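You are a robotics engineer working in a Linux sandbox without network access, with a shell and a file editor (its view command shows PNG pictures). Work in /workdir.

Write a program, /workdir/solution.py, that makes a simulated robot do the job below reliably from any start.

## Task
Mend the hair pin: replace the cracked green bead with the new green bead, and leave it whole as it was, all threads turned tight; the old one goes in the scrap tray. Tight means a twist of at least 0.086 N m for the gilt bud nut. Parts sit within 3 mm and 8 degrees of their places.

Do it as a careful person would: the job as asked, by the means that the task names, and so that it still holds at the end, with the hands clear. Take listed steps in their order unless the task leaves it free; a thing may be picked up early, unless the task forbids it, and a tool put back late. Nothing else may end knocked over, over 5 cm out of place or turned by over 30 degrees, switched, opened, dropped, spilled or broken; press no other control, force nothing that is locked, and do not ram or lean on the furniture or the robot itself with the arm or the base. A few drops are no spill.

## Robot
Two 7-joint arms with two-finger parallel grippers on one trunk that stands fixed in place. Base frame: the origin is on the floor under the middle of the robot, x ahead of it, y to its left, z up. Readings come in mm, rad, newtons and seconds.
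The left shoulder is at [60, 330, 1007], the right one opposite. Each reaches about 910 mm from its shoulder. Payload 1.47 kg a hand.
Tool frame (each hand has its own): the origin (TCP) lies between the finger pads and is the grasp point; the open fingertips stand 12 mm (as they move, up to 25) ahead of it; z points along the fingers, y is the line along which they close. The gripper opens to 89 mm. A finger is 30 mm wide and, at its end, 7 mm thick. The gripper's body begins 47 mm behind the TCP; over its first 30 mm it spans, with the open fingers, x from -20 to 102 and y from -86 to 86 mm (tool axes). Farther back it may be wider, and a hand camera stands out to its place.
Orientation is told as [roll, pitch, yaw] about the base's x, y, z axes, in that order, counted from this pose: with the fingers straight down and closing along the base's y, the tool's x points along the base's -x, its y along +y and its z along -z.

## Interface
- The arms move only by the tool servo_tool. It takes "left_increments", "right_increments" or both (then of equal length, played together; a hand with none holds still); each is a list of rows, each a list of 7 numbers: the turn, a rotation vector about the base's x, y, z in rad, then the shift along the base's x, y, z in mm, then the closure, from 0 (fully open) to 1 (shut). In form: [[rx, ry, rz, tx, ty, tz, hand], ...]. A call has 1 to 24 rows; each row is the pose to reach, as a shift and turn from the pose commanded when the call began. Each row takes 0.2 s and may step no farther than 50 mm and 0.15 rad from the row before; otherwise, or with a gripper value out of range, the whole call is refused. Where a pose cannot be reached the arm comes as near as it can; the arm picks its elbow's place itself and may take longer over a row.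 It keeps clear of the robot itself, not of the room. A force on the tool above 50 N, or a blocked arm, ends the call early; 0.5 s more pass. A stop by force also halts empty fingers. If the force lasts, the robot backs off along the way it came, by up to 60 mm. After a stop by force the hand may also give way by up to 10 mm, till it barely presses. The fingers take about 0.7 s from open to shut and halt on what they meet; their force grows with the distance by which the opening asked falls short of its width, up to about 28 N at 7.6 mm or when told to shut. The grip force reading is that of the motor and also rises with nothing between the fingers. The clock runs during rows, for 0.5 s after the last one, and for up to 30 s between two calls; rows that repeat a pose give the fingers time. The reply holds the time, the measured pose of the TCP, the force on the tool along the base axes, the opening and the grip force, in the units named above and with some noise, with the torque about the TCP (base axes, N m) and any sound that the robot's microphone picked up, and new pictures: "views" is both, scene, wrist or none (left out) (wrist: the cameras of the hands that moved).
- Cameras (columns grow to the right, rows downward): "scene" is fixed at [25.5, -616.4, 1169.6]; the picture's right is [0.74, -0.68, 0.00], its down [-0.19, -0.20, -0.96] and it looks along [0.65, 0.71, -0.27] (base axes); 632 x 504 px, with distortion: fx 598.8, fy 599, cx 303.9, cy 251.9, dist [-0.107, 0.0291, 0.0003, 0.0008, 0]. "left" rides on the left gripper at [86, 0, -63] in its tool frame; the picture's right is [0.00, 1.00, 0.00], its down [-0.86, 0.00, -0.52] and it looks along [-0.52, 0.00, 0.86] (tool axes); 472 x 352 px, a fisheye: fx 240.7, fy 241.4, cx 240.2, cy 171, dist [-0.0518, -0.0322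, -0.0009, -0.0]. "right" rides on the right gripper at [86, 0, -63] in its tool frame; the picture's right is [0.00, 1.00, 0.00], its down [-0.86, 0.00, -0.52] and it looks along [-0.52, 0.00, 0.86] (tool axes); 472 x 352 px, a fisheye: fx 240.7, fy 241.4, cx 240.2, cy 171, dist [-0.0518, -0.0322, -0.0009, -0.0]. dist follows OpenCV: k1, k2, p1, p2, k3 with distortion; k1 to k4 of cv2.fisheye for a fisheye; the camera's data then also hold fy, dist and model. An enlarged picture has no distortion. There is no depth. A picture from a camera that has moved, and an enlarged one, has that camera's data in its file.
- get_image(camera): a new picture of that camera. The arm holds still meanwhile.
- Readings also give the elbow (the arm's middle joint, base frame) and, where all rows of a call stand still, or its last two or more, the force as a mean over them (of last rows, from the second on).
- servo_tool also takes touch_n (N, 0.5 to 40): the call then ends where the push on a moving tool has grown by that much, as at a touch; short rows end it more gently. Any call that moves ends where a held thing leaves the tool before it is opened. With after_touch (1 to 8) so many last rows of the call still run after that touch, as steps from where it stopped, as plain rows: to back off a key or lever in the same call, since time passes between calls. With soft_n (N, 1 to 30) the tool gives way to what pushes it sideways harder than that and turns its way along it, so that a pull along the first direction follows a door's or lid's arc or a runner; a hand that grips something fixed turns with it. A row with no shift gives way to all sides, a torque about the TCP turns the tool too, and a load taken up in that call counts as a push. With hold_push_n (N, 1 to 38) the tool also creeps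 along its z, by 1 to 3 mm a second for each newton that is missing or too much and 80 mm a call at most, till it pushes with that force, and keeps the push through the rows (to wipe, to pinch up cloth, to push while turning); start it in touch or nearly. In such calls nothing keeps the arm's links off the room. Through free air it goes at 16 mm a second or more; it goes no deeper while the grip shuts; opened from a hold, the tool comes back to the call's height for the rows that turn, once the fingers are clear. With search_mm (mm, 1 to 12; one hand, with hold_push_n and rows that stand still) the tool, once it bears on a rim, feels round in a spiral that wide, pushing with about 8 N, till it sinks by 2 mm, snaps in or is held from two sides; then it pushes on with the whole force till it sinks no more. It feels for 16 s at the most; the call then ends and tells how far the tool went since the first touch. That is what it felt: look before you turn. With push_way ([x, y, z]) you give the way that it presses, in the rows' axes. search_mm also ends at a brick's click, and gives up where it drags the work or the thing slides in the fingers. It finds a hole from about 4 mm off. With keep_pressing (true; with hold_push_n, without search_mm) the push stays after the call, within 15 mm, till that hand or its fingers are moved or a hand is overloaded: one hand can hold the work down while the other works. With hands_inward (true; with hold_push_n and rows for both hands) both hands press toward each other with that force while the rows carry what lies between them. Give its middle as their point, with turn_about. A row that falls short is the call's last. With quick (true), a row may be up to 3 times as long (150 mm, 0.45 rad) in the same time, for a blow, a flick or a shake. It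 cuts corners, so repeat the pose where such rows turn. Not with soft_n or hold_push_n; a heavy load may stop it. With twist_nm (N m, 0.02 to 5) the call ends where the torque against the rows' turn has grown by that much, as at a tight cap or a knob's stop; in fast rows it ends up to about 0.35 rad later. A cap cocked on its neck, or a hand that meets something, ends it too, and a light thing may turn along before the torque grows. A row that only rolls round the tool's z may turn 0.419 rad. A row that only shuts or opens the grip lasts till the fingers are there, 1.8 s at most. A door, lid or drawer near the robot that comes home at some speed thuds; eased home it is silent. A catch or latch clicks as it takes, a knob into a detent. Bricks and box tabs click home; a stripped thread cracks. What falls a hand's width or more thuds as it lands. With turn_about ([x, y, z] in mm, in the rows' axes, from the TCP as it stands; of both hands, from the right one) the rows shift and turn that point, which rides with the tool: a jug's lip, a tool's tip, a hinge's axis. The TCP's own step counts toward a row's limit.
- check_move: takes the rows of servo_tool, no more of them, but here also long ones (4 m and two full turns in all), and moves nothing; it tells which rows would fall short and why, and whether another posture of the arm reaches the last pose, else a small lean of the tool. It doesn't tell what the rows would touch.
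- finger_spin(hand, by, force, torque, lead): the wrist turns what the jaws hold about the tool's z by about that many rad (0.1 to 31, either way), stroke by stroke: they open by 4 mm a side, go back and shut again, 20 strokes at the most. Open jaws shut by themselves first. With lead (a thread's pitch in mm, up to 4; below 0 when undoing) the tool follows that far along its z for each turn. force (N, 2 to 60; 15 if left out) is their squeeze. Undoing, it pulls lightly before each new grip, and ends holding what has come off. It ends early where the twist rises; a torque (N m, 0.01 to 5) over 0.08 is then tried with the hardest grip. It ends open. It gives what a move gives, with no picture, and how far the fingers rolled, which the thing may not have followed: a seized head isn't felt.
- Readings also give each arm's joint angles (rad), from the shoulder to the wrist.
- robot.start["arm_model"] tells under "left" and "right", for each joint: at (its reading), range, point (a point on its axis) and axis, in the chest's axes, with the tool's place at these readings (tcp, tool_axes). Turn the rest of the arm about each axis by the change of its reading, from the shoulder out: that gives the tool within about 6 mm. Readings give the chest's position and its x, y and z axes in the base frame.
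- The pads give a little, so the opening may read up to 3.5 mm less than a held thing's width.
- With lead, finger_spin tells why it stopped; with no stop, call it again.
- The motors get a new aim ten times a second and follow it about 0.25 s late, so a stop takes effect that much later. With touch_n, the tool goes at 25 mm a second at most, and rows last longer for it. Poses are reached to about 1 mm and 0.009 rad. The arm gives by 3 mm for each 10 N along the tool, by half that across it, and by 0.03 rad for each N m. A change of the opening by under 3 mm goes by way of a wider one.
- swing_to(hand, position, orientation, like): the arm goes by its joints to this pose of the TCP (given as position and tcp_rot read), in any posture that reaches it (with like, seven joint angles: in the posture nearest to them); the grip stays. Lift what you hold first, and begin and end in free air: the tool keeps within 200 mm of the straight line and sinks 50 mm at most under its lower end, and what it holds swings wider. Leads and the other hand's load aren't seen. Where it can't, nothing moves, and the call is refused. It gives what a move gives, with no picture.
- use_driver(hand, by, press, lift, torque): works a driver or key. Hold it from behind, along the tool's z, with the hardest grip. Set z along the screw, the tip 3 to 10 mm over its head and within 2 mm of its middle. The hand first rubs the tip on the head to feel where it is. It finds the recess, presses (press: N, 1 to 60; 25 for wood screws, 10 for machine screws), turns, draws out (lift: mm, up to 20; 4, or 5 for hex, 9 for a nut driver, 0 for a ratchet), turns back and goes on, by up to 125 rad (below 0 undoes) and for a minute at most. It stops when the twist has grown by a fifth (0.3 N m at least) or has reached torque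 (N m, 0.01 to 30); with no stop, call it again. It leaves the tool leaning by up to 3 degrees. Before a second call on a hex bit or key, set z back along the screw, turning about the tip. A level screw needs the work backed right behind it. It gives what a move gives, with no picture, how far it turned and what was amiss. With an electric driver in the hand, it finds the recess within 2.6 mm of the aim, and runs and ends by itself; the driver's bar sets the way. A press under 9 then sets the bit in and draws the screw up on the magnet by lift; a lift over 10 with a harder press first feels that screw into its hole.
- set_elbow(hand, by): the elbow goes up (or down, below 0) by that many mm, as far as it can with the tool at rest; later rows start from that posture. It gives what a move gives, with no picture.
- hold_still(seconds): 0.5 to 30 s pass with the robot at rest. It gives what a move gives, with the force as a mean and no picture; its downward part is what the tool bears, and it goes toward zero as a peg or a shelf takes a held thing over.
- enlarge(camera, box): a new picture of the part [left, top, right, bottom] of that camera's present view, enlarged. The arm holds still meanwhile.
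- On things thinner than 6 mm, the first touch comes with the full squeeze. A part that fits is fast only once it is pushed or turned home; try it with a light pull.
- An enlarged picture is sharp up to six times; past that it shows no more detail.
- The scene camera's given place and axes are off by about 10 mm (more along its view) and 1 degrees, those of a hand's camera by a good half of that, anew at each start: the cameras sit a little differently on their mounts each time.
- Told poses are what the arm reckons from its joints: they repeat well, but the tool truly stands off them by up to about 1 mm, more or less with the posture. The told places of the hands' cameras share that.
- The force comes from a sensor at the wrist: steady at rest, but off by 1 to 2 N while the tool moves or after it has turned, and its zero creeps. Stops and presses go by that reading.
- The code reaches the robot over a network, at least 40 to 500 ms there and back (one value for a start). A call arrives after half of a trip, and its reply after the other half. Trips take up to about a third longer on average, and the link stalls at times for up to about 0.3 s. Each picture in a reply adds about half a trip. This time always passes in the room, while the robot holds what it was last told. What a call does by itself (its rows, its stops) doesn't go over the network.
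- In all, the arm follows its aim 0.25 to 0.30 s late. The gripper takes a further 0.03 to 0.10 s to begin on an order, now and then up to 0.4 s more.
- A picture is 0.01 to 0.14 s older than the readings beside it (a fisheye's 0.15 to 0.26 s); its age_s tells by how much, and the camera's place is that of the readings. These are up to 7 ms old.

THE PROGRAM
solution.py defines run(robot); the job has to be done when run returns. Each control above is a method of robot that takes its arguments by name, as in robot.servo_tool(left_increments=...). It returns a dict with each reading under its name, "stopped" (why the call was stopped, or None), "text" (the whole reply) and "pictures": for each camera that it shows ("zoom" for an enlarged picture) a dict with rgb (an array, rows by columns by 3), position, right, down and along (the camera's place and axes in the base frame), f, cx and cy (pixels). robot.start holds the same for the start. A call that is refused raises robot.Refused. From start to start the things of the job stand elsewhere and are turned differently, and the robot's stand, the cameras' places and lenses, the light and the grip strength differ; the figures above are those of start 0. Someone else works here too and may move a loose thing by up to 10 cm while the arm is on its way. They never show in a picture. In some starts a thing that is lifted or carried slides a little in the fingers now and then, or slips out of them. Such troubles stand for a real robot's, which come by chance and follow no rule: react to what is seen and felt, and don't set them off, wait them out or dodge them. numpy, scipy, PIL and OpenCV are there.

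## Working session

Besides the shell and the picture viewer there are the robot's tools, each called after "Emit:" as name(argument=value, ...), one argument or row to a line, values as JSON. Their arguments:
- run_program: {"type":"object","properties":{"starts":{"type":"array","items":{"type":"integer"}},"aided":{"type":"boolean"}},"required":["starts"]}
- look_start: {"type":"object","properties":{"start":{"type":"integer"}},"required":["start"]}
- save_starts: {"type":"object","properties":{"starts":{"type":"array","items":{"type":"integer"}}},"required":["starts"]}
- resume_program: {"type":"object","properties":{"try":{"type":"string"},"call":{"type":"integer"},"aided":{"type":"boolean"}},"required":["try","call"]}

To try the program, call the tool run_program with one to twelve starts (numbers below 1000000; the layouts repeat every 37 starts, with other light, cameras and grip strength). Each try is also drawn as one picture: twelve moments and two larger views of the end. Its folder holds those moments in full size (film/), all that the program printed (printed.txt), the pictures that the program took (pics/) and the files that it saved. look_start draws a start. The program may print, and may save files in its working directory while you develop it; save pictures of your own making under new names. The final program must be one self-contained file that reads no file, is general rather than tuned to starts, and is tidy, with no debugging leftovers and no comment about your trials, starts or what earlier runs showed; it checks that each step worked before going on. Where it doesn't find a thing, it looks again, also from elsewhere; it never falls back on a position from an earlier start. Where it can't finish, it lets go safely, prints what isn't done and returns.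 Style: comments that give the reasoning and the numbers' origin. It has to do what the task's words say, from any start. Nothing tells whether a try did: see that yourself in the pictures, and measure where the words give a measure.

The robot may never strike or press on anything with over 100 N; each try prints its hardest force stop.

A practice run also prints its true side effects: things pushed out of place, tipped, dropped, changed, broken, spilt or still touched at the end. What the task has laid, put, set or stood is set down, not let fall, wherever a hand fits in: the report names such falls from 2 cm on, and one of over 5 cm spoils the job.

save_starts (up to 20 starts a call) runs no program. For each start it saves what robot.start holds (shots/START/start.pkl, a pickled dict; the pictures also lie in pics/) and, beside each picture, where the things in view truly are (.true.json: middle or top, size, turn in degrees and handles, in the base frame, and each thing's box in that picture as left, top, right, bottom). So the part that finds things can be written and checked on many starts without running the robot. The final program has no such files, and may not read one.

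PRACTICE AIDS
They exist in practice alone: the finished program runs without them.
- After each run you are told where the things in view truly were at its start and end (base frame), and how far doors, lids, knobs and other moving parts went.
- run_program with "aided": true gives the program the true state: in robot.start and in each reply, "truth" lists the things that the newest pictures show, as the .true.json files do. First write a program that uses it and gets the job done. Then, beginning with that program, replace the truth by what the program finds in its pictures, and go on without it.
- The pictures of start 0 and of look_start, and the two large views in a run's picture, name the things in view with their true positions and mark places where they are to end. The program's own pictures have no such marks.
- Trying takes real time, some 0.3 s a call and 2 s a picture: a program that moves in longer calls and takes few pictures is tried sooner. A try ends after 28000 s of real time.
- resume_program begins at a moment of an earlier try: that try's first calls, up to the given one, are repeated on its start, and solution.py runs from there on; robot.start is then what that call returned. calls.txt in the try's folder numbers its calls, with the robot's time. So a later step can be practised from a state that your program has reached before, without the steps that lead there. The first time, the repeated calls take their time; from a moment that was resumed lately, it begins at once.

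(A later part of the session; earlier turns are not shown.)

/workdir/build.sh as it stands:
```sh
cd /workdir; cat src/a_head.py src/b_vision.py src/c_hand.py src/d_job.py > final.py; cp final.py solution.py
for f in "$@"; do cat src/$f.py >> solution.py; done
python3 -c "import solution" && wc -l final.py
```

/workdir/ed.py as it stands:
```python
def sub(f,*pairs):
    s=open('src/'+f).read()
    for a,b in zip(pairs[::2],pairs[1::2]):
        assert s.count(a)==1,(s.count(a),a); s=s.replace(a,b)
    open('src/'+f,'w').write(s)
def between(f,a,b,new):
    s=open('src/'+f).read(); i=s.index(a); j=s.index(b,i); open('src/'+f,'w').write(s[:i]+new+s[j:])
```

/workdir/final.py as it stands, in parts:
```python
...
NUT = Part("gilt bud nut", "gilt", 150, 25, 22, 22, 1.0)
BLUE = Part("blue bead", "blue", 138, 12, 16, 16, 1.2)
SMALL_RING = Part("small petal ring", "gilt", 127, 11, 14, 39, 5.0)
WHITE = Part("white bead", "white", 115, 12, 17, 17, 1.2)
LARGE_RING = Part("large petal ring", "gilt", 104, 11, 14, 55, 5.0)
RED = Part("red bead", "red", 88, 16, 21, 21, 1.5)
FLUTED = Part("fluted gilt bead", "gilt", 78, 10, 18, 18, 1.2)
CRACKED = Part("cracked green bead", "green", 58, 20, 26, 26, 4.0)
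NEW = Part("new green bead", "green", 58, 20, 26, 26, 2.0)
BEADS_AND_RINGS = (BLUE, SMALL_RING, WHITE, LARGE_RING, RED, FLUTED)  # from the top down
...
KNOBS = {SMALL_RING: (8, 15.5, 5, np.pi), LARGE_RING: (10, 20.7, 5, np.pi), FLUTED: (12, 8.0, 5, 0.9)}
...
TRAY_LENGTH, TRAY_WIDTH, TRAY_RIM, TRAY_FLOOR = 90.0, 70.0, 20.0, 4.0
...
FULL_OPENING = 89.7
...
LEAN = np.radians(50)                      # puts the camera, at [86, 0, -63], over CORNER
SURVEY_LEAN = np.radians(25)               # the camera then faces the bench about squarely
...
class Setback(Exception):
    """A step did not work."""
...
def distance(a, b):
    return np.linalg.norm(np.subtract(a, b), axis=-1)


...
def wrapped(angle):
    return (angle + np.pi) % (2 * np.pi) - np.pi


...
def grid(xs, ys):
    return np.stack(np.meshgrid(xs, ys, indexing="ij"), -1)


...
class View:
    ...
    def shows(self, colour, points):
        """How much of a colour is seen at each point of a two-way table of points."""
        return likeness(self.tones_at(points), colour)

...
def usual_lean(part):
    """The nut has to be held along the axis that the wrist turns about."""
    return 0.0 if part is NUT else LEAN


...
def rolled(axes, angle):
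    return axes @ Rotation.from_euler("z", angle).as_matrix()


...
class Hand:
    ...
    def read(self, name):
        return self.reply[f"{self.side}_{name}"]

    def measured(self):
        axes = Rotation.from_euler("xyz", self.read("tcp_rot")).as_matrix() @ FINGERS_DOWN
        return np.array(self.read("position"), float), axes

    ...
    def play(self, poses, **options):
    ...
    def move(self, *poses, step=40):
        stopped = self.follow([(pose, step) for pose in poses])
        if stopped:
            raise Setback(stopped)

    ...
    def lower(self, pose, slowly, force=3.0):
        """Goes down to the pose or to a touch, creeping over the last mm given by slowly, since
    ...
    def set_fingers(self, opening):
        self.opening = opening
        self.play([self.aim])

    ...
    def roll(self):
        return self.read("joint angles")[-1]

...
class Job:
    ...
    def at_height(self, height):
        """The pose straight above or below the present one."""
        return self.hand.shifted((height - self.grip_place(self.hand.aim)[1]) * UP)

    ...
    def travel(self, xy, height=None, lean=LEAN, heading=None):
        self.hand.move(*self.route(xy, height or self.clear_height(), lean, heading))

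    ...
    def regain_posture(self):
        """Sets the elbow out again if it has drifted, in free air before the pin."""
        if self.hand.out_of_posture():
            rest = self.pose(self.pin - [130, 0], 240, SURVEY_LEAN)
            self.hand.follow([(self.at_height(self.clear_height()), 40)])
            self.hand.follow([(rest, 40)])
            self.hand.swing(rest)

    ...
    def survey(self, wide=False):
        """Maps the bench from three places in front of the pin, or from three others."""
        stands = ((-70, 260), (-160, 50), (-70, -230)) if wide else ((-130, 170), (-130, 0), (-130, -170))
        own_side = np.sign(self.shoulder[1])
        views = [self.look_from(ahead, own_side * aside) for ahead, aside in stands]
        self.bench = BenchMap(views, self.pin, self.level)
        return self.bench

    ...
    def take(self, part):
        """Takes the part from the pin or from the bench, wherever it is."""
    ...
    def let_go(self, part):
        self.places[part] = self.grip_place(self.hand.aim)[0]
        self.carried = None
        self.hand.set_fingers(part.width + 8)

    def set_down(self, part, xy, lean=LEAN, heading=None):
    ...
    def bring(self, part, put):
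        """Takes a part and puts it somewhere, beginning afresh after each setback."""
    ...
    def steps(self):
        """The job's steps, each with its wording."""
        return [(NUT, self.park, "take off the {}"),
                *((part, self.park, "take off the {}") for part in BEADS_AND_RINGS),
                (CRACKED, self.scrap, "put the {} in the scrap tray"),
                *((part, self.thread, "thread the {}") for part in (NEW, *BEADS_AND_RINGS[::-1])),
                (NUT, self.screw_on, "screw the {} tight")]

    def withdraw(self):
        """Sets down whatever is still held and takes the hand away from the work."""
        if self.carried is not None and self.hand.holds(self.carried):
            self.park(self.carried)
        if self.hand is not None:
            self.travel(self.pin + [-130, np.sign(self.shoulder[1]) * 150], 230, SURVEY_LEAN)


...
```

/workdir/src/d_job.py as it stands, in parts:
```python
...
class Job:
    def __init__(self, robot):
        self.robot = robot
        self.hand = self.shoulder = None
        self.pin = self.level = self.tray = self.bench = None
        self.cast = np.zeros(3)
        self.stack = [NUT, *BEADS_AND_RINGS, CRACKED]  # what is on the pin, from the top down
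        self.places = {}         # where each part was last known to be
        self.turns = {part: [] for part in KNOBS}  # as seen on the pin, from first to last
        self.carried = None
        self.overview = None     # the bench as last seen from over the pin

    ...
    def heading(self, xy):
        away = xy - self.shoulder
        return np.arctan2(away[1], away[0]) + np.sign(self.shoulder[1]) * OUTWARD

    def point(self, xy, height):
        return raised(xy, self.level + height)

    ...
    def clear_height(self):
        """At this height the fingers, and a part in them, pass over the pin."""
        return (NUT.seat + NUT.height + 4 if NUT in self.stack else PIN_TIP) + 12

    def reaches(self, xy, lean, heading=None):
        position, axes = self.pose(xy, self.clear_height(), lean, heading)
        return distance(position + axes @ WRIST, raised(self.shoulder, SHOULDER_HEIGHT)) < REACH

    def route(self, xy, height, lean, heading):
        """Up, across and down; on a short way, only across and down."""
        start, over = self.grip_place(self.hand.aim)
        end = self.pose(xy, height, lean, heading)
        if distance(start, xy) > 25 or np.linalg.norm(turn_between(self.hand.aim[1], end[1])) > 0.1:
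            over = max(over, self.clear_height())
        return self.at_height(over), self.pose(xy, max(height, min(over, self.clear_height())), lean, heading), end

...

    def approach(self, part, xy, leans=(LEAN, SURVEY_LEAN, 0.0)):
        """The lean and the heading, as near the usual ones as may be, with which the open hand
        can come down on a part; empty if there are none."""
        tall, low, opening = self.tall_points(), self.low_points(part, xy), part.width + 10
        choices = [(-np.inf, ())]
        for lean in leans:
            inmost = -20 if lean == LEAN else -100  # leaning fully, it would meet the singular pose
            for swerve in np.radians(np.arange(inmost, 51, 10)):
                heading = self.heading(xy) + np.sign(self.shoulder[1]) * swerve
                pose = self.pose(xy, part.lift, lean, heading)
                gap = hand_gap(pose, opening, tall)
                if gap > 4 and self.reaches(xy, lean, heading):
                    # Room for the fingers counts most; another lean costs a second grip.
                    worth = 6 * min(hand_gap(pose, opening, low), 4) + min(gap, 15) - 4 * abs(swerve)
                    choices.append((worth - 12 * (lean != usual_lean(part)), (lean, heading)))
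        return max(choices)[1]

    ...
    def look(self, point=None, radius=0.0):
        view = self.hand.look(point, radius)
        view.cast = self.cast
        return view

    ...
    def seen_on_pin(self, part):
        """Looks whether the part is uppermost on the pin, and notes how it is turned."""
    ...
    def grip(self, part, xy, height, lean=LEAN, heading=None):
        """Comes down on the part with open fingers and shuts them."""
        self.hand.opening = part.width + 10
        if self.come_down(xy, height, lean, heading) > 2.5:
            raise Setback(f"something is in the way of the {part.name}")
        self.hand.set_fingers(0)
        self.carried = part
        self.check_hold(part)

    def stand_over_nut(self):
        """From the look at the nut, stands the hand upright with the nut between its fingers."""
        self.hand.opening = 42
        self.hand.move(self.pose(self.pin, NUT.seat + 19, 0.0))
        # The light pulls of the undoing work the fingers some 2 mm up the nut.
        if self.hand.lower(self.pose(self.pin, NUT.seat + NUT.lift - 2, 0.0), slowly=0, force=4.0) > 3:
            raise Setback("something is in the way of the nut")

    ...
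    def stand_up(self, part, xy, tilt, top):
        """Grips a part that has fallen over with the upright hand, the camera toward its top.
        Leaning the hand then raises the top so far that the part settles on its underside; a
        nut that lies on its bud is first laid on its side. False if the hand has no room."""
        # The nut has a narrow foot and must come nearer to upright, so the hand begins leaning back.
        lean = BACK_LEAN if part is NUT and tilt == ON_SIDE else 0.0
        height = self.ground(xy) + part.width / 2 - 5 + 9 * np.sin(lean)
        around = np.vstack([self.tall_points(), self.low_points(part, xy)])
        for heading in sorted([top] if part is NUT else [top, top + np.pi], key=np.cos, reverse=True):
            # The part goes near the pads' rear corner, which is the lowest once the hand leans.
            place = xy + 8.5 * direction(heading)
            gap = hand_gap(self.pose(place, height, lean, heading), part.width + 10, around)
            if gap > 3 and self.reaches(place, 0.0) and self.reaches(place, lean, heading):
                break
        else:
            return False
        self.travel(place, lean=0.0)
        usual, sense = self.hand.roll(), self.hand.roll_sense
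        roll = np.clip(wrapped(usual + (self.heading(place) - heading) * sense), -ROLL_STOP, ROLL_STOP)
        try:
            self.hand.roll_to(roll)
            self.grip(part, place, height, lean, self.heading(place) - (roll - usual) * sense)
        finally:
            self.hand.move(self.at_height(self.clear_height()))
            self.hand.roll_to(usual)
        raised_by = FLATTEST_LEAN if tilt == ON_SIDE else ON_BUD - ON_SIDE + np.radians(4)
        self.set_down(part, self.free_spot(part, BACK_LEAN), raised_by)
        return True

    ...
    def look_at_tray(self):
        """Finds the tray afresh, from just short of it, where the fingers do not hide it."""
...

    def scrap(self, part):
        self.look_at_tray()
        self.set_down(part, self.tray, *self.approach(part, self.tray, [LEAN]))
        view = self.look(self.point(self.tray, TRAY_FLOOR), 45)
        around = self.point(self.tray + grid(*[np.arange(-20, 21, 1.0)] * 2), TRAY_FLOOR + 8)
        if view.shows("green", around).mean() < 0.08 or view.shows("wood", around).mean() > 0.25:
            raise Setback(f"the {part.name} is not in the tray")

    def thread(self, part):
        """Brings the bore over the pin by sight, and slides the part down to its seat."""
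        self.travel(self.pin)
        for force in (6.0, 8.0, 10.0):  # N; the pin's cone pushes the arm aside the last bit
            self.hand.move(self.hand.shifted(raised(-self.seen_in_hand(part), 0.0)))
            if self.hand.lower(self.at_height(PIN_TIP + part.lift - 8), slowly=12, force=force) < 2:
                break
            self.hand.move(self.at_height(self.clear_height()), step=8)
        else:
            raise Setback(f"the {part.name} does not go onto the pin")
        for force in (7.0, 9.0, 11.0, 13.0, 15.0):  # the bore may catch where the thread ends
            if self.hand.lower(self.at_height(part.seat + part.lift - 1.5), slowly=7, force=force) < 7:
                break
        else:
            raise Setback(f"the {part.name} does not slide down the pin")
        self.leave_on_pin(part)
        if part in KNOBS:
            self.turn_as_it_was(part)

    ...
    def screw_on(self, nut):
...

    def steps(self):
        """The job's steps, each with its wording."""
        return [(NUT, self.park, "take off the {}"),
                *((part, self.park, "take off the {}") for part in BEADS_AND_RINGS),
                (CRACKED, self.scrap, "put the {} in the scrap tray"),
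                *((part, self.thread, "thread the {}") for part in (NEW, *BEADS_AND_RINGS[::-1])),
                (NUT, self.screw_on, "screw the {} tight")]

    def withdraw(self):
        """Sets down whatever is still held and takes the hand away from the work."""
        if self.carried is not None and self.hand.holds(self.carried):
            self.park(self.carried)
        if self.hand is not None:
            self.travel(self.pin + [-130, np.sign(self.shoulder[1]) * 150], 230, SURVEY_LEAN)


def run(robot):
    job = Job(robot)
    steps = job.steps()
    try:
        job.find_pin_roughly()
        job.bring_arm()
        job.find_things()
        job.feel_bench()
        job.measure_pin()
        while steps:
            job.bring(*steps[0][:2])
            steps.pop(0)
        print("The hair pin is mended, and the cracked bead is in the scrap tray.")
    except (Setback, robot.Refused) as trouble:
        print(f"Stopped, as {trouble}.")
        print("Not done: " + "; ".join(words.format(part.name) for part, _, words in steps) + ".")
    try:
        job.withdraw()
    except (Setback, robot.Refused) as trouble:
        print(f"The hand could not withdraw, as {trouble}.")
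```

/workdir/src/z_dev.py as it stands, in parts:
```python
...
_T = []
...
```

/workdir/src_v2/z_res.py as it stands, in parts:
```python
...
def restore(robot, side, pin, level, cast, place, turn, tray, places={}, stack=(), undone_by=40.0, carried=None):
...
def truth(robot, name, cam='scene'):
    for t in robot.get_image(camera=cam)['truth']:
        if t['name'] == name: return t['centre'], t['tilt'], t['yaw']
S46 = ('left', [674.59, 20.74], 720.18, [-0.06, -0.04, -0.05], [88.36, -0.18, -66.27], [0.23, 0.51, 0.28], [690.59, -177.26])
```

```bash
cd /workdir; tail -9 runs/024_start46/trace.txt | cut -c1-170; echo; grep -A6 "seen_on_pin(white" runs/023_start46/trace.txt | cut -c1-170; grep -l "left the tool" runs/*/trace.txt runs/*/printed.txt | cut -d/ -f2 | sort -u; for r in $(grep -l "left the tool" runs/*/trace.txt); do echo $r; grep -B4 "left the tool" $r | grep "take\|left the" | cut -c1-100; done
```

```text
LAID ([726.0, 201.0, 725.0], 0, -59.0)
42 651s swing(([547.36, 20.22, 989.63] <a>)) -> None (-0.67 0.50 1.47 1.96 -0.94 0.92 1.03)
44 653s fit_level(<a> [674.59, 20.74, 835.18] 4) -> ([675.47, 21.1, 835.18] 0.64) 
44 653s seen_on_pin(white bead) -> True 
47 658s lower(([664.73, 21.55, 864.26] <a>)) -> 0.14 ([664.4, 22.0, 864.4] F [0.0, -0.1, 0.2] 26.90 )
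48 659s set_fingers(0) -> None ([664.0, 21.4, 864.5] F [0.1, -1.5, -0.1] 16.80 )
49 662s take(white bead) -> None 
50 !! heard: thud
50 !! stopped in row 17 (left hand): the held thing left the tool; the commanded pose is now the measured one

43 650s seen_on_pin(white bead) -> True 
46 656s lower(([664.73, 21.55, 864.26] <a>)) -> 0.94 ([665.0, 22.2, 865.2] F [0.2, -0.3, -0.3] 26.90 )
47 657s set_fingers(0) -> None ([664.4, 21.2, 865.1] F [-0.4, -2.5, -0.1] 16.80 )
48 659s take(white bead) -> None 
50 669s lower(([576.26, 111.11, 737.26] <a>)) -> 11.94 ([576.9, 111.9, 749.2] F [-0.1, -0.1, 0.6] 16.80 stopped in row 24 (left hand): the force on the tool changed)
51 670s set_fingers(25) -> None ([575.9, 110.8, 749.4] F [-0.2, -0.1, 0.2] 24.70 )
LAID ([566.0, 94.0, 729.0], 87, -29.0)
007_start11
007_start27
007_start4
007_start9
008_start37
017_start46
022_start57
024_start46
runs/008_start37/trace.txt
28 224s take(gilt bud nut) -> None 
29 !! stopped in row 9 (right hand): the held thing left the tool; the commanded pose is now the mea
runs/017_start46/trace.txt
252 !! stopped in row 1 (left hand): the held thing left the tool; the commanded pose is now the mea
252 1220s roll_to(0.59) RAISED stopped in row 1 (left hand): the held thing left the tool; the comma
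252 1220s stand_up(gilt bud nut [608.98, 122.06] 1.05) RAISED stopped in row 1 (left hand): the held
252 1220s take(gilt bud nut) RAISED stopped in row 1 (left hand): the held thing left the tool; the 
336 !! stopped in row 16 (left hand): the held thing left the tool; the commanded pose is now the me
336 1409s roll_to(0.35) RAISED stopped in row 16 (left hand): the held thing left the tool; the comm
336 1409s stand_up(gilt bud nut [637.26, 134.42] 2.57) RAISED stopped in row 16 (left hand): the hel
336 1409s take(gilt bud nut) RAISED stopped in row 16 (left hand): the held thing left the tool; the
runs/022_start57/trace.txt
186 578s take(large petal ring) -> None 
187 !! stopped in row 8 (right hand): the held thing left the tool; the commanded pose is now the me
runs/024_start46/trace.txt
49 662s take(white bead) -> None 
50 !! stopped in row 17 (left hand): the held thing left the tool; the commanded pose is now the mea
```

```bash
cd /workdir; cat > src/x5.py <<'E'
def _run(robot):
    j = restore(robot, *S46, stack=(*BEADS_AND_RINGS, NEW), carried=NUT, places={CRACKED: [691, -177]}); h = j.hand
    j.survey(); j.overview = j.bench
    for part, xy, lean, hd in ((NUT, [600, 230], 66, 50), (BLUE, [640, 310], -25, -10), (SMALL_RING, [725, 200], 50, 25), (WHITE, [570, 100], -30, 60),
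                               (LARGE_RING, [590, -180], 50, 0), (RED, [570, 330], -30, 40), (FLUTED, [550, 170], -38, 0), (NEW, [590, -70], -30, -30)):
        try:
            if j.carried is None: j.regain_posture(); j.take(part)
            j.travel(np.array(xy, float), 50, np.radians(lean), np.radians(hd)); h.lower(j.at_height(-5), slowly=30)
        except Setback as e: print(e)
        j.let_go(part); h.move(j.at_height(180))
        _T.append('LAID %s' % (truth(robot, part.name, 'left'),))
    for part, put, _ in j.steps()[8:]:
        j.bring(part, put); _T.append('DONE %s' % (truth(robot, part.name, 'left'),))
    j.withdraw()
E
sh build.sh z_dev z_res x5
```

```text
1170 final.py
```

Emit:
resume_program(
  try="009_start46",
  call=217,
  aided=true,
)

```text
start 46: the program ran to its end; ended at 1686 s after 482 calls; force stops 0; side effects: none; picture: runs/025_start46/film.png
truly, at the start (base frame, mm): gilt foot cup middle [675.0, 20.0, 773.0], turned -90.0 degrees; new green bead middle [673.0, 319.0, 730.0], turned -165.0 degrees; fluted gilt bead middle [675.0, 20.0, 803.0], turned -90.0 degrees; red bead middle [675.0, 20.0, 816.0], turned -90.0 degrees; large petal ring middle [675.0, 20.0, 829.0], turned -90.0 degrees; white bead middle [675.0, 20.0, 841.0], turned -90.0 degrees; small petal ring middle [675.0, 20.0, 852.0], turned -90.0 degrees; blue bead middle [675.0, 20.0, 864.0], turned -90.0 degrees; gilt bud nut middle [675.0, 20.0, 882.0], turned -90.0 degrees; cracked green bead middle [675.0, 20.0, 788.0], turned -90.0 degrees; pin scrap top [690.0, -180.0, 724.0], turned -90.0 degrees
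truly, at the end (base frame, mm): gilt foot cup middle [675.0, 20.0, 773.0], turned -89.0 degrees; new green bead middle [675.0, 20.0, 788.0], turned -35.0 degrees; fluted gilt bead middle [675.0, 20.0, 803.0], turned -118.0 degrees; red bead middle [675.0, 20.0, 816.0], turned 14.0 degrees; large petal ring middle [675.0, 20.0, 829.0], turned -54.0 degrees; white bead middle [675.0, 20.0, 841.0], turned -71.0 degrees; small petal ring middle [675.0, 20.0, 852.0], turned -90.0 degrees; blue bead middle [675.0, 20.0, 864.0], turned -65.0 degrees; gilt bud nut middle [675.0, 20.0, 882.0], turned 26.0 degrees; cracked green bead middle [691.0, -177.0, 734.0], turned -98.0 degrees; pin scrap top [690.0, -180.0, 724.0], turned -90.0 degrees; hair pin leaflet middle [847.0, 25.0, 853.0], turned -91.0 degrees; iron wire spool middle [815.0, 310.0, 738.0], turned -90.0 degrees; steel casting flask middle [705.0, 485.0, 795.0], turned -90.0 degrees; copper wire spool middle [810.0, 395.0, 738.0], turned -90.0 degrees; vice screw bar middle [350.0, -625.0, 866.0], turned to 0.0 degrees (shut 0.0, open 200.0)
truly, parts that move: vice screw bar turns from 0 (shut) to 200 (open) degrees: 0 at the start, 0 to 0 on the way, 0 at the end
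the arm fell short of its aim
Trying again, as stopped in row 6 (left hand): the held thing left the tool; the commanded pose is now the measured one.
```

```bash
cd /workdir; grep "LAID\|DONE\|stand_up\|locate\|!!\|RAISED\|free_spot" runs/025_start46/trace.txt | cut -c1-170; grep -c "lower.*\(89\|90\)[0-9]\.[0-9]*\] <a>.*stopped" runs/025_start46/trace.txt
```

```text
LAID ([587.0, 214.0, 728.0], 127, -46.0)
LAID ([632.0, 310.0, 728.0], 87, -103.0)
LAID ([725.0, 201.0, 725.0], 0, -59.0)
LAID ([566.0, 94.0, 729.0], 86, -32.0)
LAID ([591.0, -179.0, 725.0], 0, -85.0)
LAID ([569.0, 324.0, 730.0], 87, -48.0)
LAID ([543.0, 174.0, 729.0], 95, -90.0)
97 !! left hand out of reach, approached as far as the arm can: row 9 (row 9: the arm is stretched; short by 7.0 mm and 0.087 rad)
98 !! heard: thud
LAID ([649.0, -58.0, 730.0], 180, -32.0)
114 799s locate(new green bead) -> ([648.74, -58.22] None) 
DONE ([675.0, 20.0, 788.0], 180, -35.0)
140 859s locate(fluted gilt bead) -> ([543.75, 174.86] (1.57 -3.14)) 
154 885s free_spot(fluted gilt bead -0.21) -> [628.59, 124.74] 
158 895s stand_up(fluted gilt bead [543.75, 174.86] 1.57 -3.14) -> True 
165 908s locate(fluted gilt bead) -> ([622.78, 124.61] None) 
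DONE ([675.0, 20.0, 803.0], 0, -118.0)
195 969s locate(red bead) -> ([569.06, 325.22] (1.57 -2.51)) 
195 969s stand_up(red bead [569.06, 325.22] 1.57 -2.51) -> False 
204 !! heard: thud
204 !! stopped in row 6 (left hand): the held thing left the tool; the commanded pose is now the measured one
204 992s free_spot(red bead -0.21) RAISED stopped in row 6 (left hand): the held thing left the tool; the commanded pose is now the measured one
204 992s take(red bead) RAISED stopped in row 6 (left hand): the held thing left the tool; the commanded pose is now the measured one
219 1022s locate(red bead) -> ([547.01, -83.71] (1.57 -2.41)) 
233 1052s free_spot(red bead -0.21) -> [628.59, 124.74] 
237 1061s stand_up(red bead [547.01, -83.71] 1.57 -2.41) -> True 
244 1075s locate(red bead) -> ([621.29, 124.8] None) 
DONE ([675.0, 20.0, 816.0], 0, 12.0)
264 1114s locate(large petal ring) -> ([590.42, -178.66] None) 
DONE ([675.0, 20.0, 829.0], 0, -54.0)
292 1163s locate(white bead) -> ([566.37, 94.15] (1.57 -2.20)) 
306 1192s free_spot(white bead -0.21) -> [620.59, 132.74] 
310 1202s stand_up(white bead [566.37, 94.15] 1.57 -2.20) -> True 
317 1215s locate(white bead) -> ([616.58, 132.13] None) 
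DONE ([675.0, 20.0, 841.0], 0, -71.0)
338 1252s locate(small petal ring) -> ([725.37, 201.04] None) 
DONE ([675.0, 20.0, 852.0], 0, -90.0)
366 1296s locate(blue bead) -> ([632.43, 310.21] (1.57 -0.21)) 
380 1324s free_spot(blue bead -0.21) -> [620.59, 132.74] 
384 1334s stand_up(blue bead [632.43, 310.21] 1.57 -0.21) -> True 
391 1348s locate(blue bead) -> ([612.37, 133.33] None) 
DONE ([675.0, 20.0, 864.0], 0, -65.0)
422 1405s locate(gilt bud nut) -> ([589.22, 216.89] (2.22 -2.30)) 
430 1433s free_spot(gilt bud nut -0.21) -> [628.59, 268.74] 
434 1442s stand_up(gilt bud nut [589.22, 216.89] 2.22 -2.30) -> True 
438 1452s locate(gilt bud nut) -> ([629.72, 269.35] (1.57 0.31)) 
452 1480s free_spot(gilt bud nut -0.21) -> [628.59, 140.74] 
456 1489s stand_up(gilt bud nut [629.72, 269.35] 1.57 0.31) -> True 
460 1500s locate(gilt bud nut) -> ([624.76, 140.84] None) 
DONE ([675.0, 20.0, 882.0], 0, 26.0)
1
```

```bash
cd /workdir; cat > src/x7.py <<'E'
def _run(robot):
    j = restore(robot, *S46, stack=(*BEADS_AND_RINGS, NEW), carried=NUT, places={CRACKED: [691, -177]}); h = j.hand
    j.survey(); j.overview = j.bench
    j.set_down(NUT, np.array([600., -260.]), 0.0)
    for k, part in enumerate((*BEADS_AND_RINGS, NEW)):
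        for step in (40, 12, 40, 12):
            try:
                j.regain_posture(); j.take(part)
                j.travel(np.array([660., 100. if step == 40 else 150.]))
                p, a = h.aim; n = 7 if step == 40 else 10; cl = 1 - (part.width + 12) / FULL_OPENING
                rows = [[0, 0, 0, 0, step * (i + 1), 0, 1.0 if i < (1 if step == 40 else 3) else cl] for i in range(n)]
                h.reply = robot.servo_tool(left_increments=rows); h.aim = h.measured(); h.opening = part.width + 12; j.carried = None
                h.reply = robot.hold_still(seconds=3)
                j.travel(np.array([560., 200.]), 215, SURVEY_LEAN)
                t = truth(robot, part.name, 'left'); _T.append('DROP %s %d %s' % (part.name, step, t))
                if t is None or t[0][2] < 700 or (part in KNOBS and part is not FLUTED and t[1] > 30): break
                j.places[part] = np.array(t[0][:2])
            except Setback as e: print(e)
        else:
            try:
                j.take(part); j.set_down(part, np.array([560. + 50 * (k % 2), -40. - 55 * (k // 2)]))
            except Setback as e: print(e)
E
sh build.sh z_dev z_res x7
```

```text
1170 final.py
```

Emit:
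resume_program(
  try="009_start46",
  call=217,
  aided=true,
)

```text
start 46: the program crashed; ended at 585 s after 8 calls; force stops 0; side effects: pin bud is still touched; picture: runs/026_start46/film.png
truly, at the start (base frame, mm): gilt foot cup middle [675.0, 20.0, 773.0], turned -90.0 degrees; new green bead middle [673.0, 319.0, 730.0], turned -165.0 degrees; fluted gilt bead middle [675.0, 20.0, 803.0], turned -90.0 degrees; red bead middle [675.0, 20.0, 816.0], turned -90.0 degrees; large petal ring middle [675.0, 20.0, 829.0], turned -90.0 degrees; white bead middle [675.0, 20.0, 841.0], turned -90.0 degrees; small petal ring middle [675.0, 20.0, 852.0], turned -90.0 degrees; blue bead middle [675.0, 20.0, 864.0], turned -90.0 degrees; gilt bud nut middle [675.0, 20.0, 882.0], turned -90.0 degrees; cracked green bead middle [675.0, 20.0, 788.0], turned -90.0 degrees; pin scrap top [690.0, -180.0, 724.0], turned -90.0 degrees
truly, at the end (base frame, mm): gilt foot cup middle [675.0, 20.0, 773.0], turned -89.0 degrees; new green bead middle [675.0, 20.0, 788.0], turned 159.0 degrees; fluted gilt bead middle [675.0, 20.0, 803.0], turned -86.0 degrees; red bead middle [675.0, 20.0, 816.0], turned -89.0 degrees; large petal ring middle [675.0, 20.0, 829.0], turned -90.0 degrees; white bead middle [675.0, 20.0, 841.0], turned -89.0 degrees; small petal ring middle [675.0, 20.0, 852.0], turned -89.0 degrees; blue bead middle [675.0, 20.0, 864.0], turned -90.0 degrees; gilt bud nut middle [578.0, -211.0, 924.0], turned -104.0 degrees; cracked green bead middle [691.0, -177.0, 734.0], turned -98.0 degrees; pin scrap top [690.0, -180.0, 724.0], turned -90.0 degrees; scrap tray middle [690.0, -180.0, 730.0], turned -90.0 degrees; steel wire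 spool middle [815.0, -275.0, 738.0], turned -90.0 degrees; hair pin leaflet middle [847.0, 25.0, 853.0], turned -91.0 degrees; brass wire spool middle [895.0, -265.0, 738.0], turned -90.0 degrees; vice screw bar middle [350.0, -625.0, 866.0], turned to 0.0 degrees (shut 0.0, open 200.0)
truly, parts that move: vice screw bar turns from 0 (shut) to 200 (open) degrees: 0 at the start, 0 to 0 on the way, 0 at the end
Traceback (most recent call last):
  File "solution.py", line 1223, in run
    try: _run(_R[0])
         ~~~~^^^^^^^
  File "solution.py", line 1250, in _run
    j.set_down(NUT, np.array([600., -260.]), 0.0)
    ~~~~~~~~~~^^^^^^^^^^^^^^^^^^^^^^^^^^^^^^^^^^^
  File "solution.py", line 1014, in set_down
    self.travel(xy, HOVER, lean, heading)
    ~~~~~~~~~~~^^^^^^^^^^^^^^^^^^^^^^^^^^
  File "solution.py", line 673, in travel
    self.hand.move(*self.route(xy, height or self.clear_height(), lean, heading))
    ~~~~~~~~~~~~~~^^^^^^^^^^^^^^^^^^^^^^^^^^^^^^^^^^^^^^^^^^^^^^^^^^^^^^^^^^^^^^^
  File "solution.py", line 510, in move
    raise Setback(stopped)
<run_path>.Setback: the arm fell short of its aim
```

```bash
cd /workdir; sed -i 's/\[600., -260.\]/[540., -130.]/; s/-40. - 55 \* (k \/\/ 2)/60. - 55 * (k \/\/ 2)/; s/560. + 50 \* (k % 2)/535. + 55 * (k % 2)/' src/x7.py; sh build.sh z_dev z_res x7
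```

```text
1170 final.py
```

Emit:
resume_program(
  try="009_start46",
  call=217,
  aided=true,
)

```text
start 46: the program crashed; ended at 583 s after 6 calls; force stops 0; side effects: pin bud on the floor; picture: runs/027_start46/film.png
truly, at the start (base frame, mm): gilt foot cup middle [675.0, 20.0, 773.0], turned -90.0 degrees; new green bead middle [673.0, 319.0, 730.0], turned -165.0 degrees; fluted gilt bead middle [675.0, 20.0, 803.0], turned -90.0 degrees; red bead middle [675.0, 20.0, 816.0], turned -90.0 degrees; large petal ring middle [675.0, 20.0, 829.0], turned -90.0 degrees; white bead middle [675.0, 20.0, 841.0], turned -90.0 degrees; small petal ring middle [675.0, 20.0, 852.0], turned -90.0 degrees; blue bead middle [675.0, 20.0, 864.0], turned -90.0 degrees; gilt bud nut middle [675.0, 20.0, 882.0], turned -90.0 degrees; cracked green bead middle [675.0, 20.0, 788.0], turned -90.0 degrees; pin scrap top [690.0, -180.0, 724.0], turned -90.0 degrees
truly, at the end (base frame, mm): gilt foot cup middle [675.0, 20.0, 773.0], turned -89.0 degrees; new green bead middle [675.0, 20.0, 788.0], turned 159.0 degrees; fluted gilt bead middle [675.0, 20.0, 803.0], turned -86.0 degrees; red bead middle [675.0, 20.0, 816.0], turned -89.0 degrees; large petal ring middle [675.0, 20.0, 829.0], turned -90.0 degrees; white bead middle [675.0, 20.0, 841.0], turned -89.0 degrees; small petal ring middle [675.0, 20.0, 852.0], turned -89.0 degrees; blue bead middle [675.0, 20.0, 864.0], turned -90.0 degrees; gilt bud nut middle [-54.0, -534.0, 12.0], turned 169.0 degrees; cracked green bead middle [691.0, -177.0, 734.0], turned -98.0 degrees; pin scrap top [690.0, -180.0, 724.0], turned -90.0 degrees; scrap tray middle [690.0, -180.0, 730.0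], turned -90.0 degrees; steel wire spool middle [815.0, -275.0, 738.0], turned -90.0 degrees; hair pin leaflet middle [847.0, 25.0, 853.0], turned -91.0 degrees; vice screw bar middle [350.0, -625.0, 866.0], turned to 0.0 degrees (shut 0.0, open 200.0); brass wire spool middle [895.0, -265.0, 738.0], turned -90.0 degrees
truly, parts that move: vice screw bar turns from 0 (shut) to 200 (open) degrees: 0 at the start, 0 to 0 on the way, 0 at the end
Traceback (most recent call last):
  File "solution.py", line 1223, in run
    try: _run(_R[0])
         ~~~~^^^^^^^
  File "solution.py", line 1249, in _run
    j.survey(); j.overview = j.bench
    ~~~~~~~~^^
  File "solution.py", line 757, in survey
    views = [self.look_from(ahead, own_side * aside) for ahead, aside in stands]
             ~~~~~~~~~~~~~~^^^^^^^^^^^^^^^^^^^^^^^^^
  File "solution.py", line 750, in look_from
    self.travel(self.pin + [ahead, aside], 215, SURVEY_LEAN)
    ~~~~~~~~~~~^^^^^^^^^^^^^^^^^^^^^^^^^^^^^^^^^^^^^^^^^^^^^
  File "solution.py", line 673, in travel
    self.hand.move(*self.route(xy, height or self.clear_height(), lean, heading))
    ~~~~~~~~~~~~~~^^^^^^^^^^^^^^^^^^^^^^^^^^^^^^^^^^^^^^^^^^^^^^^^^^^^^^^^^^^^^^^
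  File "solution.py", line 510, in move
    raise Setback(stopped)
<run_path>.Setback: stopped in row 6 (left hand): the held thing left the tool; the commanded pose is now the measured one
```

```bash
cd /workdir; python3 - <<'E'
from ed import *
sub('d_job.py','''        self.travel(self.pin + [ahead, aside], 215, SURVEY_LEAN)
        return self.look()
''','''        if self.carried is None:
            self.travel(self.pin + [ahead, aside], 215, SURVEY_LEAN)
        else:  # what is carried stays low, and well back from the bench's edge
            self.travel(self.pin + [ahead / 3, aside], None, SURVEY_LEAN)
        return self.look()
''')
sub('x7.py','''    j.survey(); j.overview = j.bench
    j.set_down(NUT, np.array([540., -130.]), 0.0)
''','''    j.set_down(NUT, np.array([540., -130.]), 0.0)
    j.survey(); j.overview = j.bench
''')
E
sh build.sh z_dev z_res x7
```

```text
1173 final.py
```

Emit:
resume_program(
  try="009_start46",
  call=217,
  aided=true,
)

```text
start 46: the program ran to its end; ended at 1456 s after 403 calls; force stops 0; side effects: pin blue on the floor; picture: runs/028_start46/film.png
truly, at the start (base frame, mm): gilt foot cup middle [675.0, 20.0, 773.0], turned -90.0 degrees; new green bead middle [673.0, 319.0, 730.0], turned -165.0 degrees; fluted gilt bead middle [675.0, 20.0, 803.0], turned -90.0 degrees; red bead middle [675.0, 20.0, 816.0], turned -90.0 degrees; large petal ring middle [675.0, 20.0, 829.0], turned -90.0 degrees; white bead middle [675.0, 20.0, 841.0], turned -90.0 degrees; small petal ring middle [675.0, 20.0, 852.0], turned -90.0 degrees; blue bead middle [675.0, 20.0, 864.0], turned -90.0 degrees; gilt bud nut middle [675.0, 20.0, 882.0], turned -90.0 degrees; cracked green bead middle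 [675.0, 20.0, 788.0], turned -90.0 degrees; pin scrap top [690.0, -180.0, 724.0], turned -90.0 degrees
truly, at the end (base frame, mm): gilt foot cup middle [675.0, 20.0, 773.0], turned -89.0 degrees; new green bead middle [562.0, 586.0, 733.0], turned 109.0 degrees; fluted gilt bead middle [591.0, -50.0, 725.0], turned -170.0 degrees; red bead middle [717.0, 38.0, 731.0], turned -172.0 degrees; large petal ring middle [590.0, 5.0, 725.0], turned -68.0 degrees; white bead middle [680.0, 84.0, 726.0], turned -123.0 degrees; small petal ring middle [590.0, 61.0, 725.0], turned -131.0 degrees; gilt bud nut middle [540.0, -130.0, 732.0], turned -101.0 degrees; cracked green bead middle [691.0, -177.0, 734.0], turned -98.0 degrees; pin scrap top [690.0, -180.0, 724.0], turned -90.0 degrees; card splash collar middle [621.0, 605.0, 742.0], turned -90.0 degrees; steel casting flask middle [705.0, 485.0, 795.0], turned -90.0 degrees; rubber sprue base middle [675.0, 760.0, 775.0], turned -90.0 degrees; casting tree leaflet middle [846.0, 760.0, 853.0], turned -90.0 degrees; copper wire spool middle [810.0, 395.0, 738.0], turned -90.0 degrees; wax tin middle [895.0, 470.0, 740.0], turned -90.0 degrees
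truly, parts that move: vice screw bar turns from 0 (shut) to 200 (open) degrees: 0 at the start, 0 to 0 on the way, 0 at the end
something is in the way of the white bead
something is in the way of the white bead
the hand has no room to take the red bead
the hand has no room to take the red bead
the hand has no room to take the red bead
the hand has no room to take the red bead
something is in the way of the new green bead
something is in the way of the new green bead
```

```bash
cd /workdir; grep "DROP\|RAISED" runs/028_start46/trace.txt | cut -c1-170; grep -v "fit_level" runs/028_start46/trace.txt | grep -B8 "in the way of the white" | cut -c1-170 | head -24;  grep -v "fit_level" runs/028_start46/trace.txt | grep -B8 "in the way of the new" | cut -c1-170 | head -12
```

```text
DROP blue bead 40 ([108.0, 575.0, 8.0], 93, -31.0)
DROP small petal ring 40 ([622.0, 300.0, 725.0], 0, -112.0)
DROP small petal ring 12 ([661.0, 192.0, 725.0], 0, -114.0)
DROP small petal ring 40 ([664.0, 173.0, 725.0], 0, -126.0)
DROP small petal ring 12 ([651.0, 181.0, 725.0], 0, -118.0)
DROP white bead 40 ([650.0, 166.0, 729.0], 90, -87.0)
DROP white bead 12 ([709.0, 326.0, 726.0], 0, -86.0)
DROP white bead 40 ([691.0, 89.0, 726.0], 0, -120.0)
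143 882s take(white bead) RAISED something is in the way of the white bead
148 888s take(white bead) RAISED something is in the way of the white bead
DROP large petal ring 40 ([598.0, 126.0, 725.0], 0, -80.0)
DROP large petal ring 12 ([656.0, 147.0, 725.0], 0, -55.0)
DROP large petal ring 40 ([660.0, 157.0, 725.0], 0, -52.0)
DROP large petal ring 12 ([659.0, 193.0, 725.0], 0, -49.0)
DROP red bead 40 ([717.0, 38.0, 731.0], 87, -172.0)
224 1051s take(red bead) RAISED the hand has no room to take the red bead
226 1052s take(red bead) RAISED the hand has no room to take the red bead
228 1053s take(red bead) RAISED the hand has no room to take the red bead
230 1054s take(red bead) RAISED the hand has no room to take the red bead
DROP fluted gilt bead 40 ([624.0, 275.0, 725.0], 180, 105.0)
DROP fluted gilt bead 12 ([658.0, 159.0, 725.0], 0, -101.0)
DROP fluted gilt bead 40 ([553.0, 277.0, 725.0], 0, -127.0)
DROP fluted gilt bead 12 ([641.0, 159.0, 725.0], 0, -150.0)
DROP new green bead 40 ([719.0, 83.0, 733.0], 93, 115.0)
DROP new green bead 12 ([648.0, 102.0, 733.0], 93, 15.0)
DROP new green bead 40 ([562.0, 586.0, 733.0], 87, 109.0)
392 1428s stand_up(new green bead [562.14, 586.63] 1.57 -2.72) RAISED something is in the way of the new green bead
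392 1428s take(new green bead) RAISED something is in the way of the new green bead
403 1456s stand_up(new green bead [562.26, 586.54] 1.57 -2.72) RAISED something is in the way of the new green bead
403 1456s take(new green bead) RAISED something is in the way of the new green bead
132 854s take(white bead) -> None 
134 !! heard: thud
DROP white bead 40 ([691.0, 89.0, 726.0], 0, -120.0)
137 867s approach(white bead [691.0, 89.0] (0.87)) -> (0.87 -0.33) 
140 877s lower(([681.64, 92.2, 788.06] <a>)) -> -0.56 ([682.7, 93.3, 787.5] F [-0.1, 0.2, 0.1] 30.50 )
141 877s locate(white bead) -> ([690.36, 89.04] None) 
141 877s approach(white bead [690.36, 89.04]) -> (0.87 -0.33) 
143 882s lower(([681.0, 92.25, 749.26] <a>)) -> 4.64 ([681.0, 92.7, 753.9] F [-0.2, 0.4, 0.6] 26.40 stopped in row 11 (left hand): the force on the tool changed)
143 882s take(white bead) RAISED something is in the way of the white bead
143 882s approach(white bead [690.36, 89.04] (0.87)) -> (0.87 -0.33) 
145 884s lower(([681.0, 92.25, 788.06] <a>)) -> -0.16 ([680.7, 92.5, 787.9] F [0.1, -0.1, -0.2] 30.50 )
146 884s locate(white bead) -> ([690.62, 88.95] None) 
146 884s approach(white bead [690.62, 88.95]) -> (0.87 -0.33) 
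148 888s lower(([681.27, 92.16, 749.26] <a>)) -> 4.74 ([681.5, 92.1, 754.0] F [0.0, -0.3, 0.9] 26.40 stopped in row 11 (left hand): the force on the tool changed)
148 888s take(white bead) RAISED something is in the way of the white bead
DROP new green bead 40 ([562.0, 586.0, 733.0], 87, 109.0)
381 1398s approach(new green bead [562.0, 586.0] (0.87)) -> (0.87 0.86) 
384 1410s lower(([555.51, 578.53, 788.06] <a>)) -> 0.04 ([555.6, 579.4, 788.1] F [-0.2, -0.4, 0.2] 39.10 )
385 1410s find_lying(new green bead [562.0, 586.0, 720.18]) -> ([562.14, 586.63] (1.57 -2.72)) 
385 1410s locate(new green bead) -> ([562.14, 586.63] (1.57 -2.72)) 
387 1415s roll_to(0.33) -> None (-1.35 0.73 1.17 1.64 -0.70 1.26 0.38)
390 1424s lower(([569.91, 590.09, 753.68] <a>)) -> 35.92 ([570.4, 589.9, 789.6] F [0.1, 0.4, 0.9] 35.30 stopped in row 10 (left hand): the force on the tool changed)
392 1428s roll_to(0.77) -> None (-1.32 0.67 1.10 1.65 -0.63 1.22 0.74)
392 1428s stand_up(new green bead [562.14, 586.63] 1.57 -2.72) RAISED something is in the way of the new green bead
392 1428s take(new green bead) RAISED something is in the way of the new green bead
392 1428s approach(new green bead [562.14, 586.63] (0.87)) -> (0.87 0.86) 
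395 1438s lower(([555.66, 579.16, 788.06] <a>)) -> 0.54 ([555.4, 579.3, 788.6] F [0.0, -0.1, -0.6] 40.10 )
```

```bash
cd /workdir; python3 - <<'E'
from ed import *
sub('d_job.py',
'''        self.hand.move(*self.route(xy, height or self.clear_height(), lean, heading))
''','''        # Parts are carried gently, since a bead that falls at speed rolls a long way.
        self.hand.move(*self.route(xy, height or self.clear_height(), lean, heading),
                       step=40 if self.carried is None else 16)
''',
'''        self.carried = None
        self.overview = None ''','''        self.blocked = []        # places and headings at which the open fingers met something
        self.carried = None
        self.overview = None ''',
'''    def approach(self, part''','''    def was_blocked(self, xy, heading):
        return any(distance(xy, place) < 15 and abs(wrapped(heading - tried)) < np.radians(35)
                   for place, tried in self.blocked)

    def approach(self, part''',
'''                    choices.append((worth - 12 * (lean != usual_lean(part)), (lean, heading)))
''','''                    worth -= 12 * (lean != usual_lean(part)) + 50 * self.was_blocked(xy, heading)
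                    choices.append((worth, (lean, heading)))
''',
'''> 2.5:
            raise Setback(f"something''','''> 2.5:
            self.blocked.append((xy, self.heading(xy) if heading is None else heading))
            raise Setback(f"something''',
'''            if gap > 3 and self.reaches(place, 0.0) and self.reaches(place, lean, heading):
''','''            in_reach = self.reaches(place, 0.0) and self.reaches(place, lean, heading)
            if gap > 3 and in_reach and not self.was_blocked(place, heading):
''',
'''            steps.pop(0)
''','''            steps.pop(0)
''')
between('d_job.py','    def scrap(self, part):','    def thread(self',
'''    def seen_in_tray(self, part):
        self.hand.opening = part.width + 14
        self.travel(self.tray)
        view = self.look(self.point(self.tray, TRAY_FLOOR), 45)
        middle = self.point(self.tray + grid(*[np.arange(-20, 21, 1.0)] * 2), TRAY_FLOOR + 8)
        return view.shows(part.colour, middle).mean() > 0.08 and view.shows("wood", middle).mean() < 0.25

    def scrap(self, part):
        self.look_at_tray()
        self.set_down(part, self.tray, *self.approach(part, self.tray, [LEAN]))
        if not self.seen_in_tray(part):
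            raise Setback(f"the {part.name} is not in the tray")

''')
between('d_job.py','    def steps(self):','    def withdraw(self',
'''    def keep_scrapped(self, part):
        """Others work here too, so the tray gets a last look."""
        if not self.seen_in_tray(part):
            self.bring(part, self.scrap)

    def steps(self):
        """The job's steps: each one's wording, its method and that method's arguments."""
        return [*((f"take off the {part.name}", self.bring, part, self.park)
                  for part in (NUT, *BEADS_AND_RINGS)),
                ("put the cracked bead in the scrap tray", self.bring, CRACKED, self.scrap),
                *((f"thread the {part.name}", self.bring, part, self.thread)
                  for part in (NEW, *BEADS_AND_RINGS[::-1])),
                ("screw the nut tight", self.bring, NUT, self.screw_on),
                ("see that the cracked bead is still in the tray", self.keep_scrapped, CRACKED)]

''')
sub('d_job.py','''            job.bring(*steps[0][:2])
''','''            _, method, *arguments = steps[0]
            method(*arguments)
''')
sub('x5.py','for part, put, _ in j.steps()[8:]:','for _, _, part, put in j.steps()[8:-1]:')
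E
cat > src/x8.py <<'E'
def _run(robot):
    j = restore(robot, *S46, stack=(*BEADS_AND_RINGS, NEW), carried=NUT, places={CRACKED: [691, -177]}); h = j.hand
    j.screw_on(NUT); print(j.seen_in_tray(CRACKED)); j.seen_on_pin(NUT); j.stand_over_nut(); h.set_fingers(0)
    p, a = h.aim
    for i in range(60):
        h.play([(p, rolled(a, 0.015 * i if i < 25 else 0.375 + 0.04 * (i - 25)))] * 3)
        heard = [l for l in h.reply['text'].split('\n') if 'heard' in l]
        print(i, round(h.roll(), 3), h.read('torque')[2], truth(robot, NUT.name, 'left')[2] if i % 2 == 0 else '', heard)
        if heard: break
E
sh build.sh z_dev z_res x8
```

```text
1196 final.py
```

Emit:
resume_program(
  try="009_start46",
  call=217,
  aided=true,
)

```text
start 46: the program ran to its end; ended at 848 s after 115 calls; force stops 0; side effects: pin bud is still touched; picture: runs/029_start46/film.png
truly, at the start (base frame, mm): gilt foot cup middle [675.0, 20.0, 773.0], turned -90.0 degrees; new green bead middle [673.0, 319.0, 730.0], turned -165.0 degrees; fluted gilt bead middle [675.0, 20.0, 803.0], turned -90.0 degrees; red bead middle [675.0, 20.0, 816.0], turned -90.0 degrees; large petal ring middle [675.0, 20.0, 829.0], turned -90.0 degrees; white bead middle [675.0, 20.0, 841.0], turned -90.0 degrees; small petal ring middle [675.0, 20.0, 852.0], turned -90.0 degrees; blue bead middle [675.0, 20.0, 864.0], turned -90.0 degrees; gilt bud nut middle [675.0, 20.0, 882.0], turned -90.0 degrees; cracked green bead middle [675.0, 20.0, 788.0], turned -90.0 degrees; pin scrap top [690.0, -180.0, 724.0], turned -90.0 degrees
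truly, at the end (base frame, mm): gilt foot cup middle [675.0, 20.0, 773.0], turned -89.0 degrees; new green bead middle [675.0, 20.0, 788.0], turned 159.0 degrees; fluted gilt bead middle [675.0, 20.0, 803.0], turned -86.0 degrees; red bead middle [675.0, 20.0, 816.0], turned -90.0 degrees; large petal ring middle [675.0, 20.0, 829.0], turned -90.0 degrees; white bead middle [675.0, 21.0, 841.0], turned -89.0 degrees; small petal ring middle [675.0, 20.0, 852.0], turned -90.0 degrees; blue bead middle [675.0, 21.0, 864.0], turned -91.0 degrees; gilt bud nut middle [675.0, 20.0, 882.0], turned -108.0 degrees; cracked green bead middle [691.0, -177.0, 734.0], turned -98.0 degrees; pin scrap top [690.0, -180.0, 724.0], turned -90.0 degrees; hair pin leaflet middle [847.0, 25.0, 853.0], turned -91.0 degrees; scrap tray middle [690.0, -180.0, 730.0], turned -90.0 degrees; iron wire spool middle [815.0, 310.0, 738.0], turned -90.0 degrees; steel wire spool middle [815.0, -275.0, 738.0], turned -90.0 degrees; brass wire spool middle [895.0, -265.0, 738.0], turned -90.0 degrees
truly, parts that move: vice screw bar turns from 0 (shut) to 200 (open) degrees: 0 at the start, 0 to 0 on the way, 0 at the end
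True
0 0.677 0.01 -100.0 []
1 0.672 0.12  []
2 0.656 0.14 -100.0 []
3 0.641 0.1  []
4 0.62 0.09 -101.0 []
5 0.607 0.12  []
6 0.592 0.11 -101.0 []
7 0.576 0.1  []
8 0.567 0.14 -101.0 []
9 0.555 0.11  []
10 0.534 0.11 -102.0 []
11 0.52 0.1  []
12 0.511 0.07 -102.0 []
13 0.496 0.12  []
14 0.483 0.06 -102.0 []
15 0.469 0.06  []
16 0.449 0.06 -102.0 []
17 0.436 0.04  []
18 0.422 0.04 -102.0 []
19 0.414 0.07  []
20 0.396 0.03 -102.0 []
21 0.38 0.05  []
22 0.367 0.05 -102.0 []
23 0.353 0.12  []
24 0.33 0.13 -102.0 []
25 0.319 0.13  []
26 0.288 0.16 -103.0 []
27 0.244 0.1  []
28 0.206 0.11 -103.0 []
29 0.161 0.12  []
30 0.127 0.07 -103.0 []
31 0.075 0.09  []
32 0.037 0.12 -104.0 []
33 0.007 0.11  []
34 -0.038 0.09 -104.0 []
35 -0.073 0.09  []
36 -0.115 0.15 -104.0 []
37 -0.155 0.17  []
38 -0.194 0.12 -105.0 []
39 -0.241 0.15  []
40 -0.279 0.13 -105.0 []
41 -0.318 0.13  []
42 -0.347 0.02 -105.0 []
43 -0.382 0.08  []
44 -0.431 0.09 -105.0 []
45 -0.466 0.11  []
46 -0.506 0.04 -105.0 []
47 -0.539 0.14  []
48 -0.581 0.15 -106.0 []
49 -0.621 0.1  []
50 -0.663 0.16 -106.0 []
51 -0.702 0.13  []
52 -0.745 0.12 -106.0 []
53 -0.784 0.09  []
54 -0.813 0.15 -107.0 []
55 -0.86 0.14  []
56 -0.901 0.17 -107.0 []
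57 -0.935 0.15  []
58 -0.977 0.18 -107.0 []
59 -1.014 0.12  []
```

```bash
cd /workdir; cat > src/x8.py <<'E'
def _run(robot):
    j = restore(robot, *S46, stack=(*BEADS_AND_RINGS, NEW), carried=NUT, places={CRACKED: [691, -177]}); h = j.hand
    j.screw_on(NUT); j.stand_over_nut(); D = []
    def log(k):
        D.append((k, h.roll(), h.read('torque')[2], truth(robot, NUT.name, 'left')[2], *h.read('contact_force')))
    for i in range(8): h.play([h.aim]); log(0)
    h.set_fingers(0); p, a = h.aim
    for i in range(50): h.play([(p, rolled(a, -0.02 * i))]); log(1)
    for i in range(70): h.play([(p, rolled(a, -1.0 + 0.02 * i))]); log(2)
    np.save('tq.npy', np.array(D))
E
sh build.sh z_dev z_res x8
```

```text
1196 final.py
```

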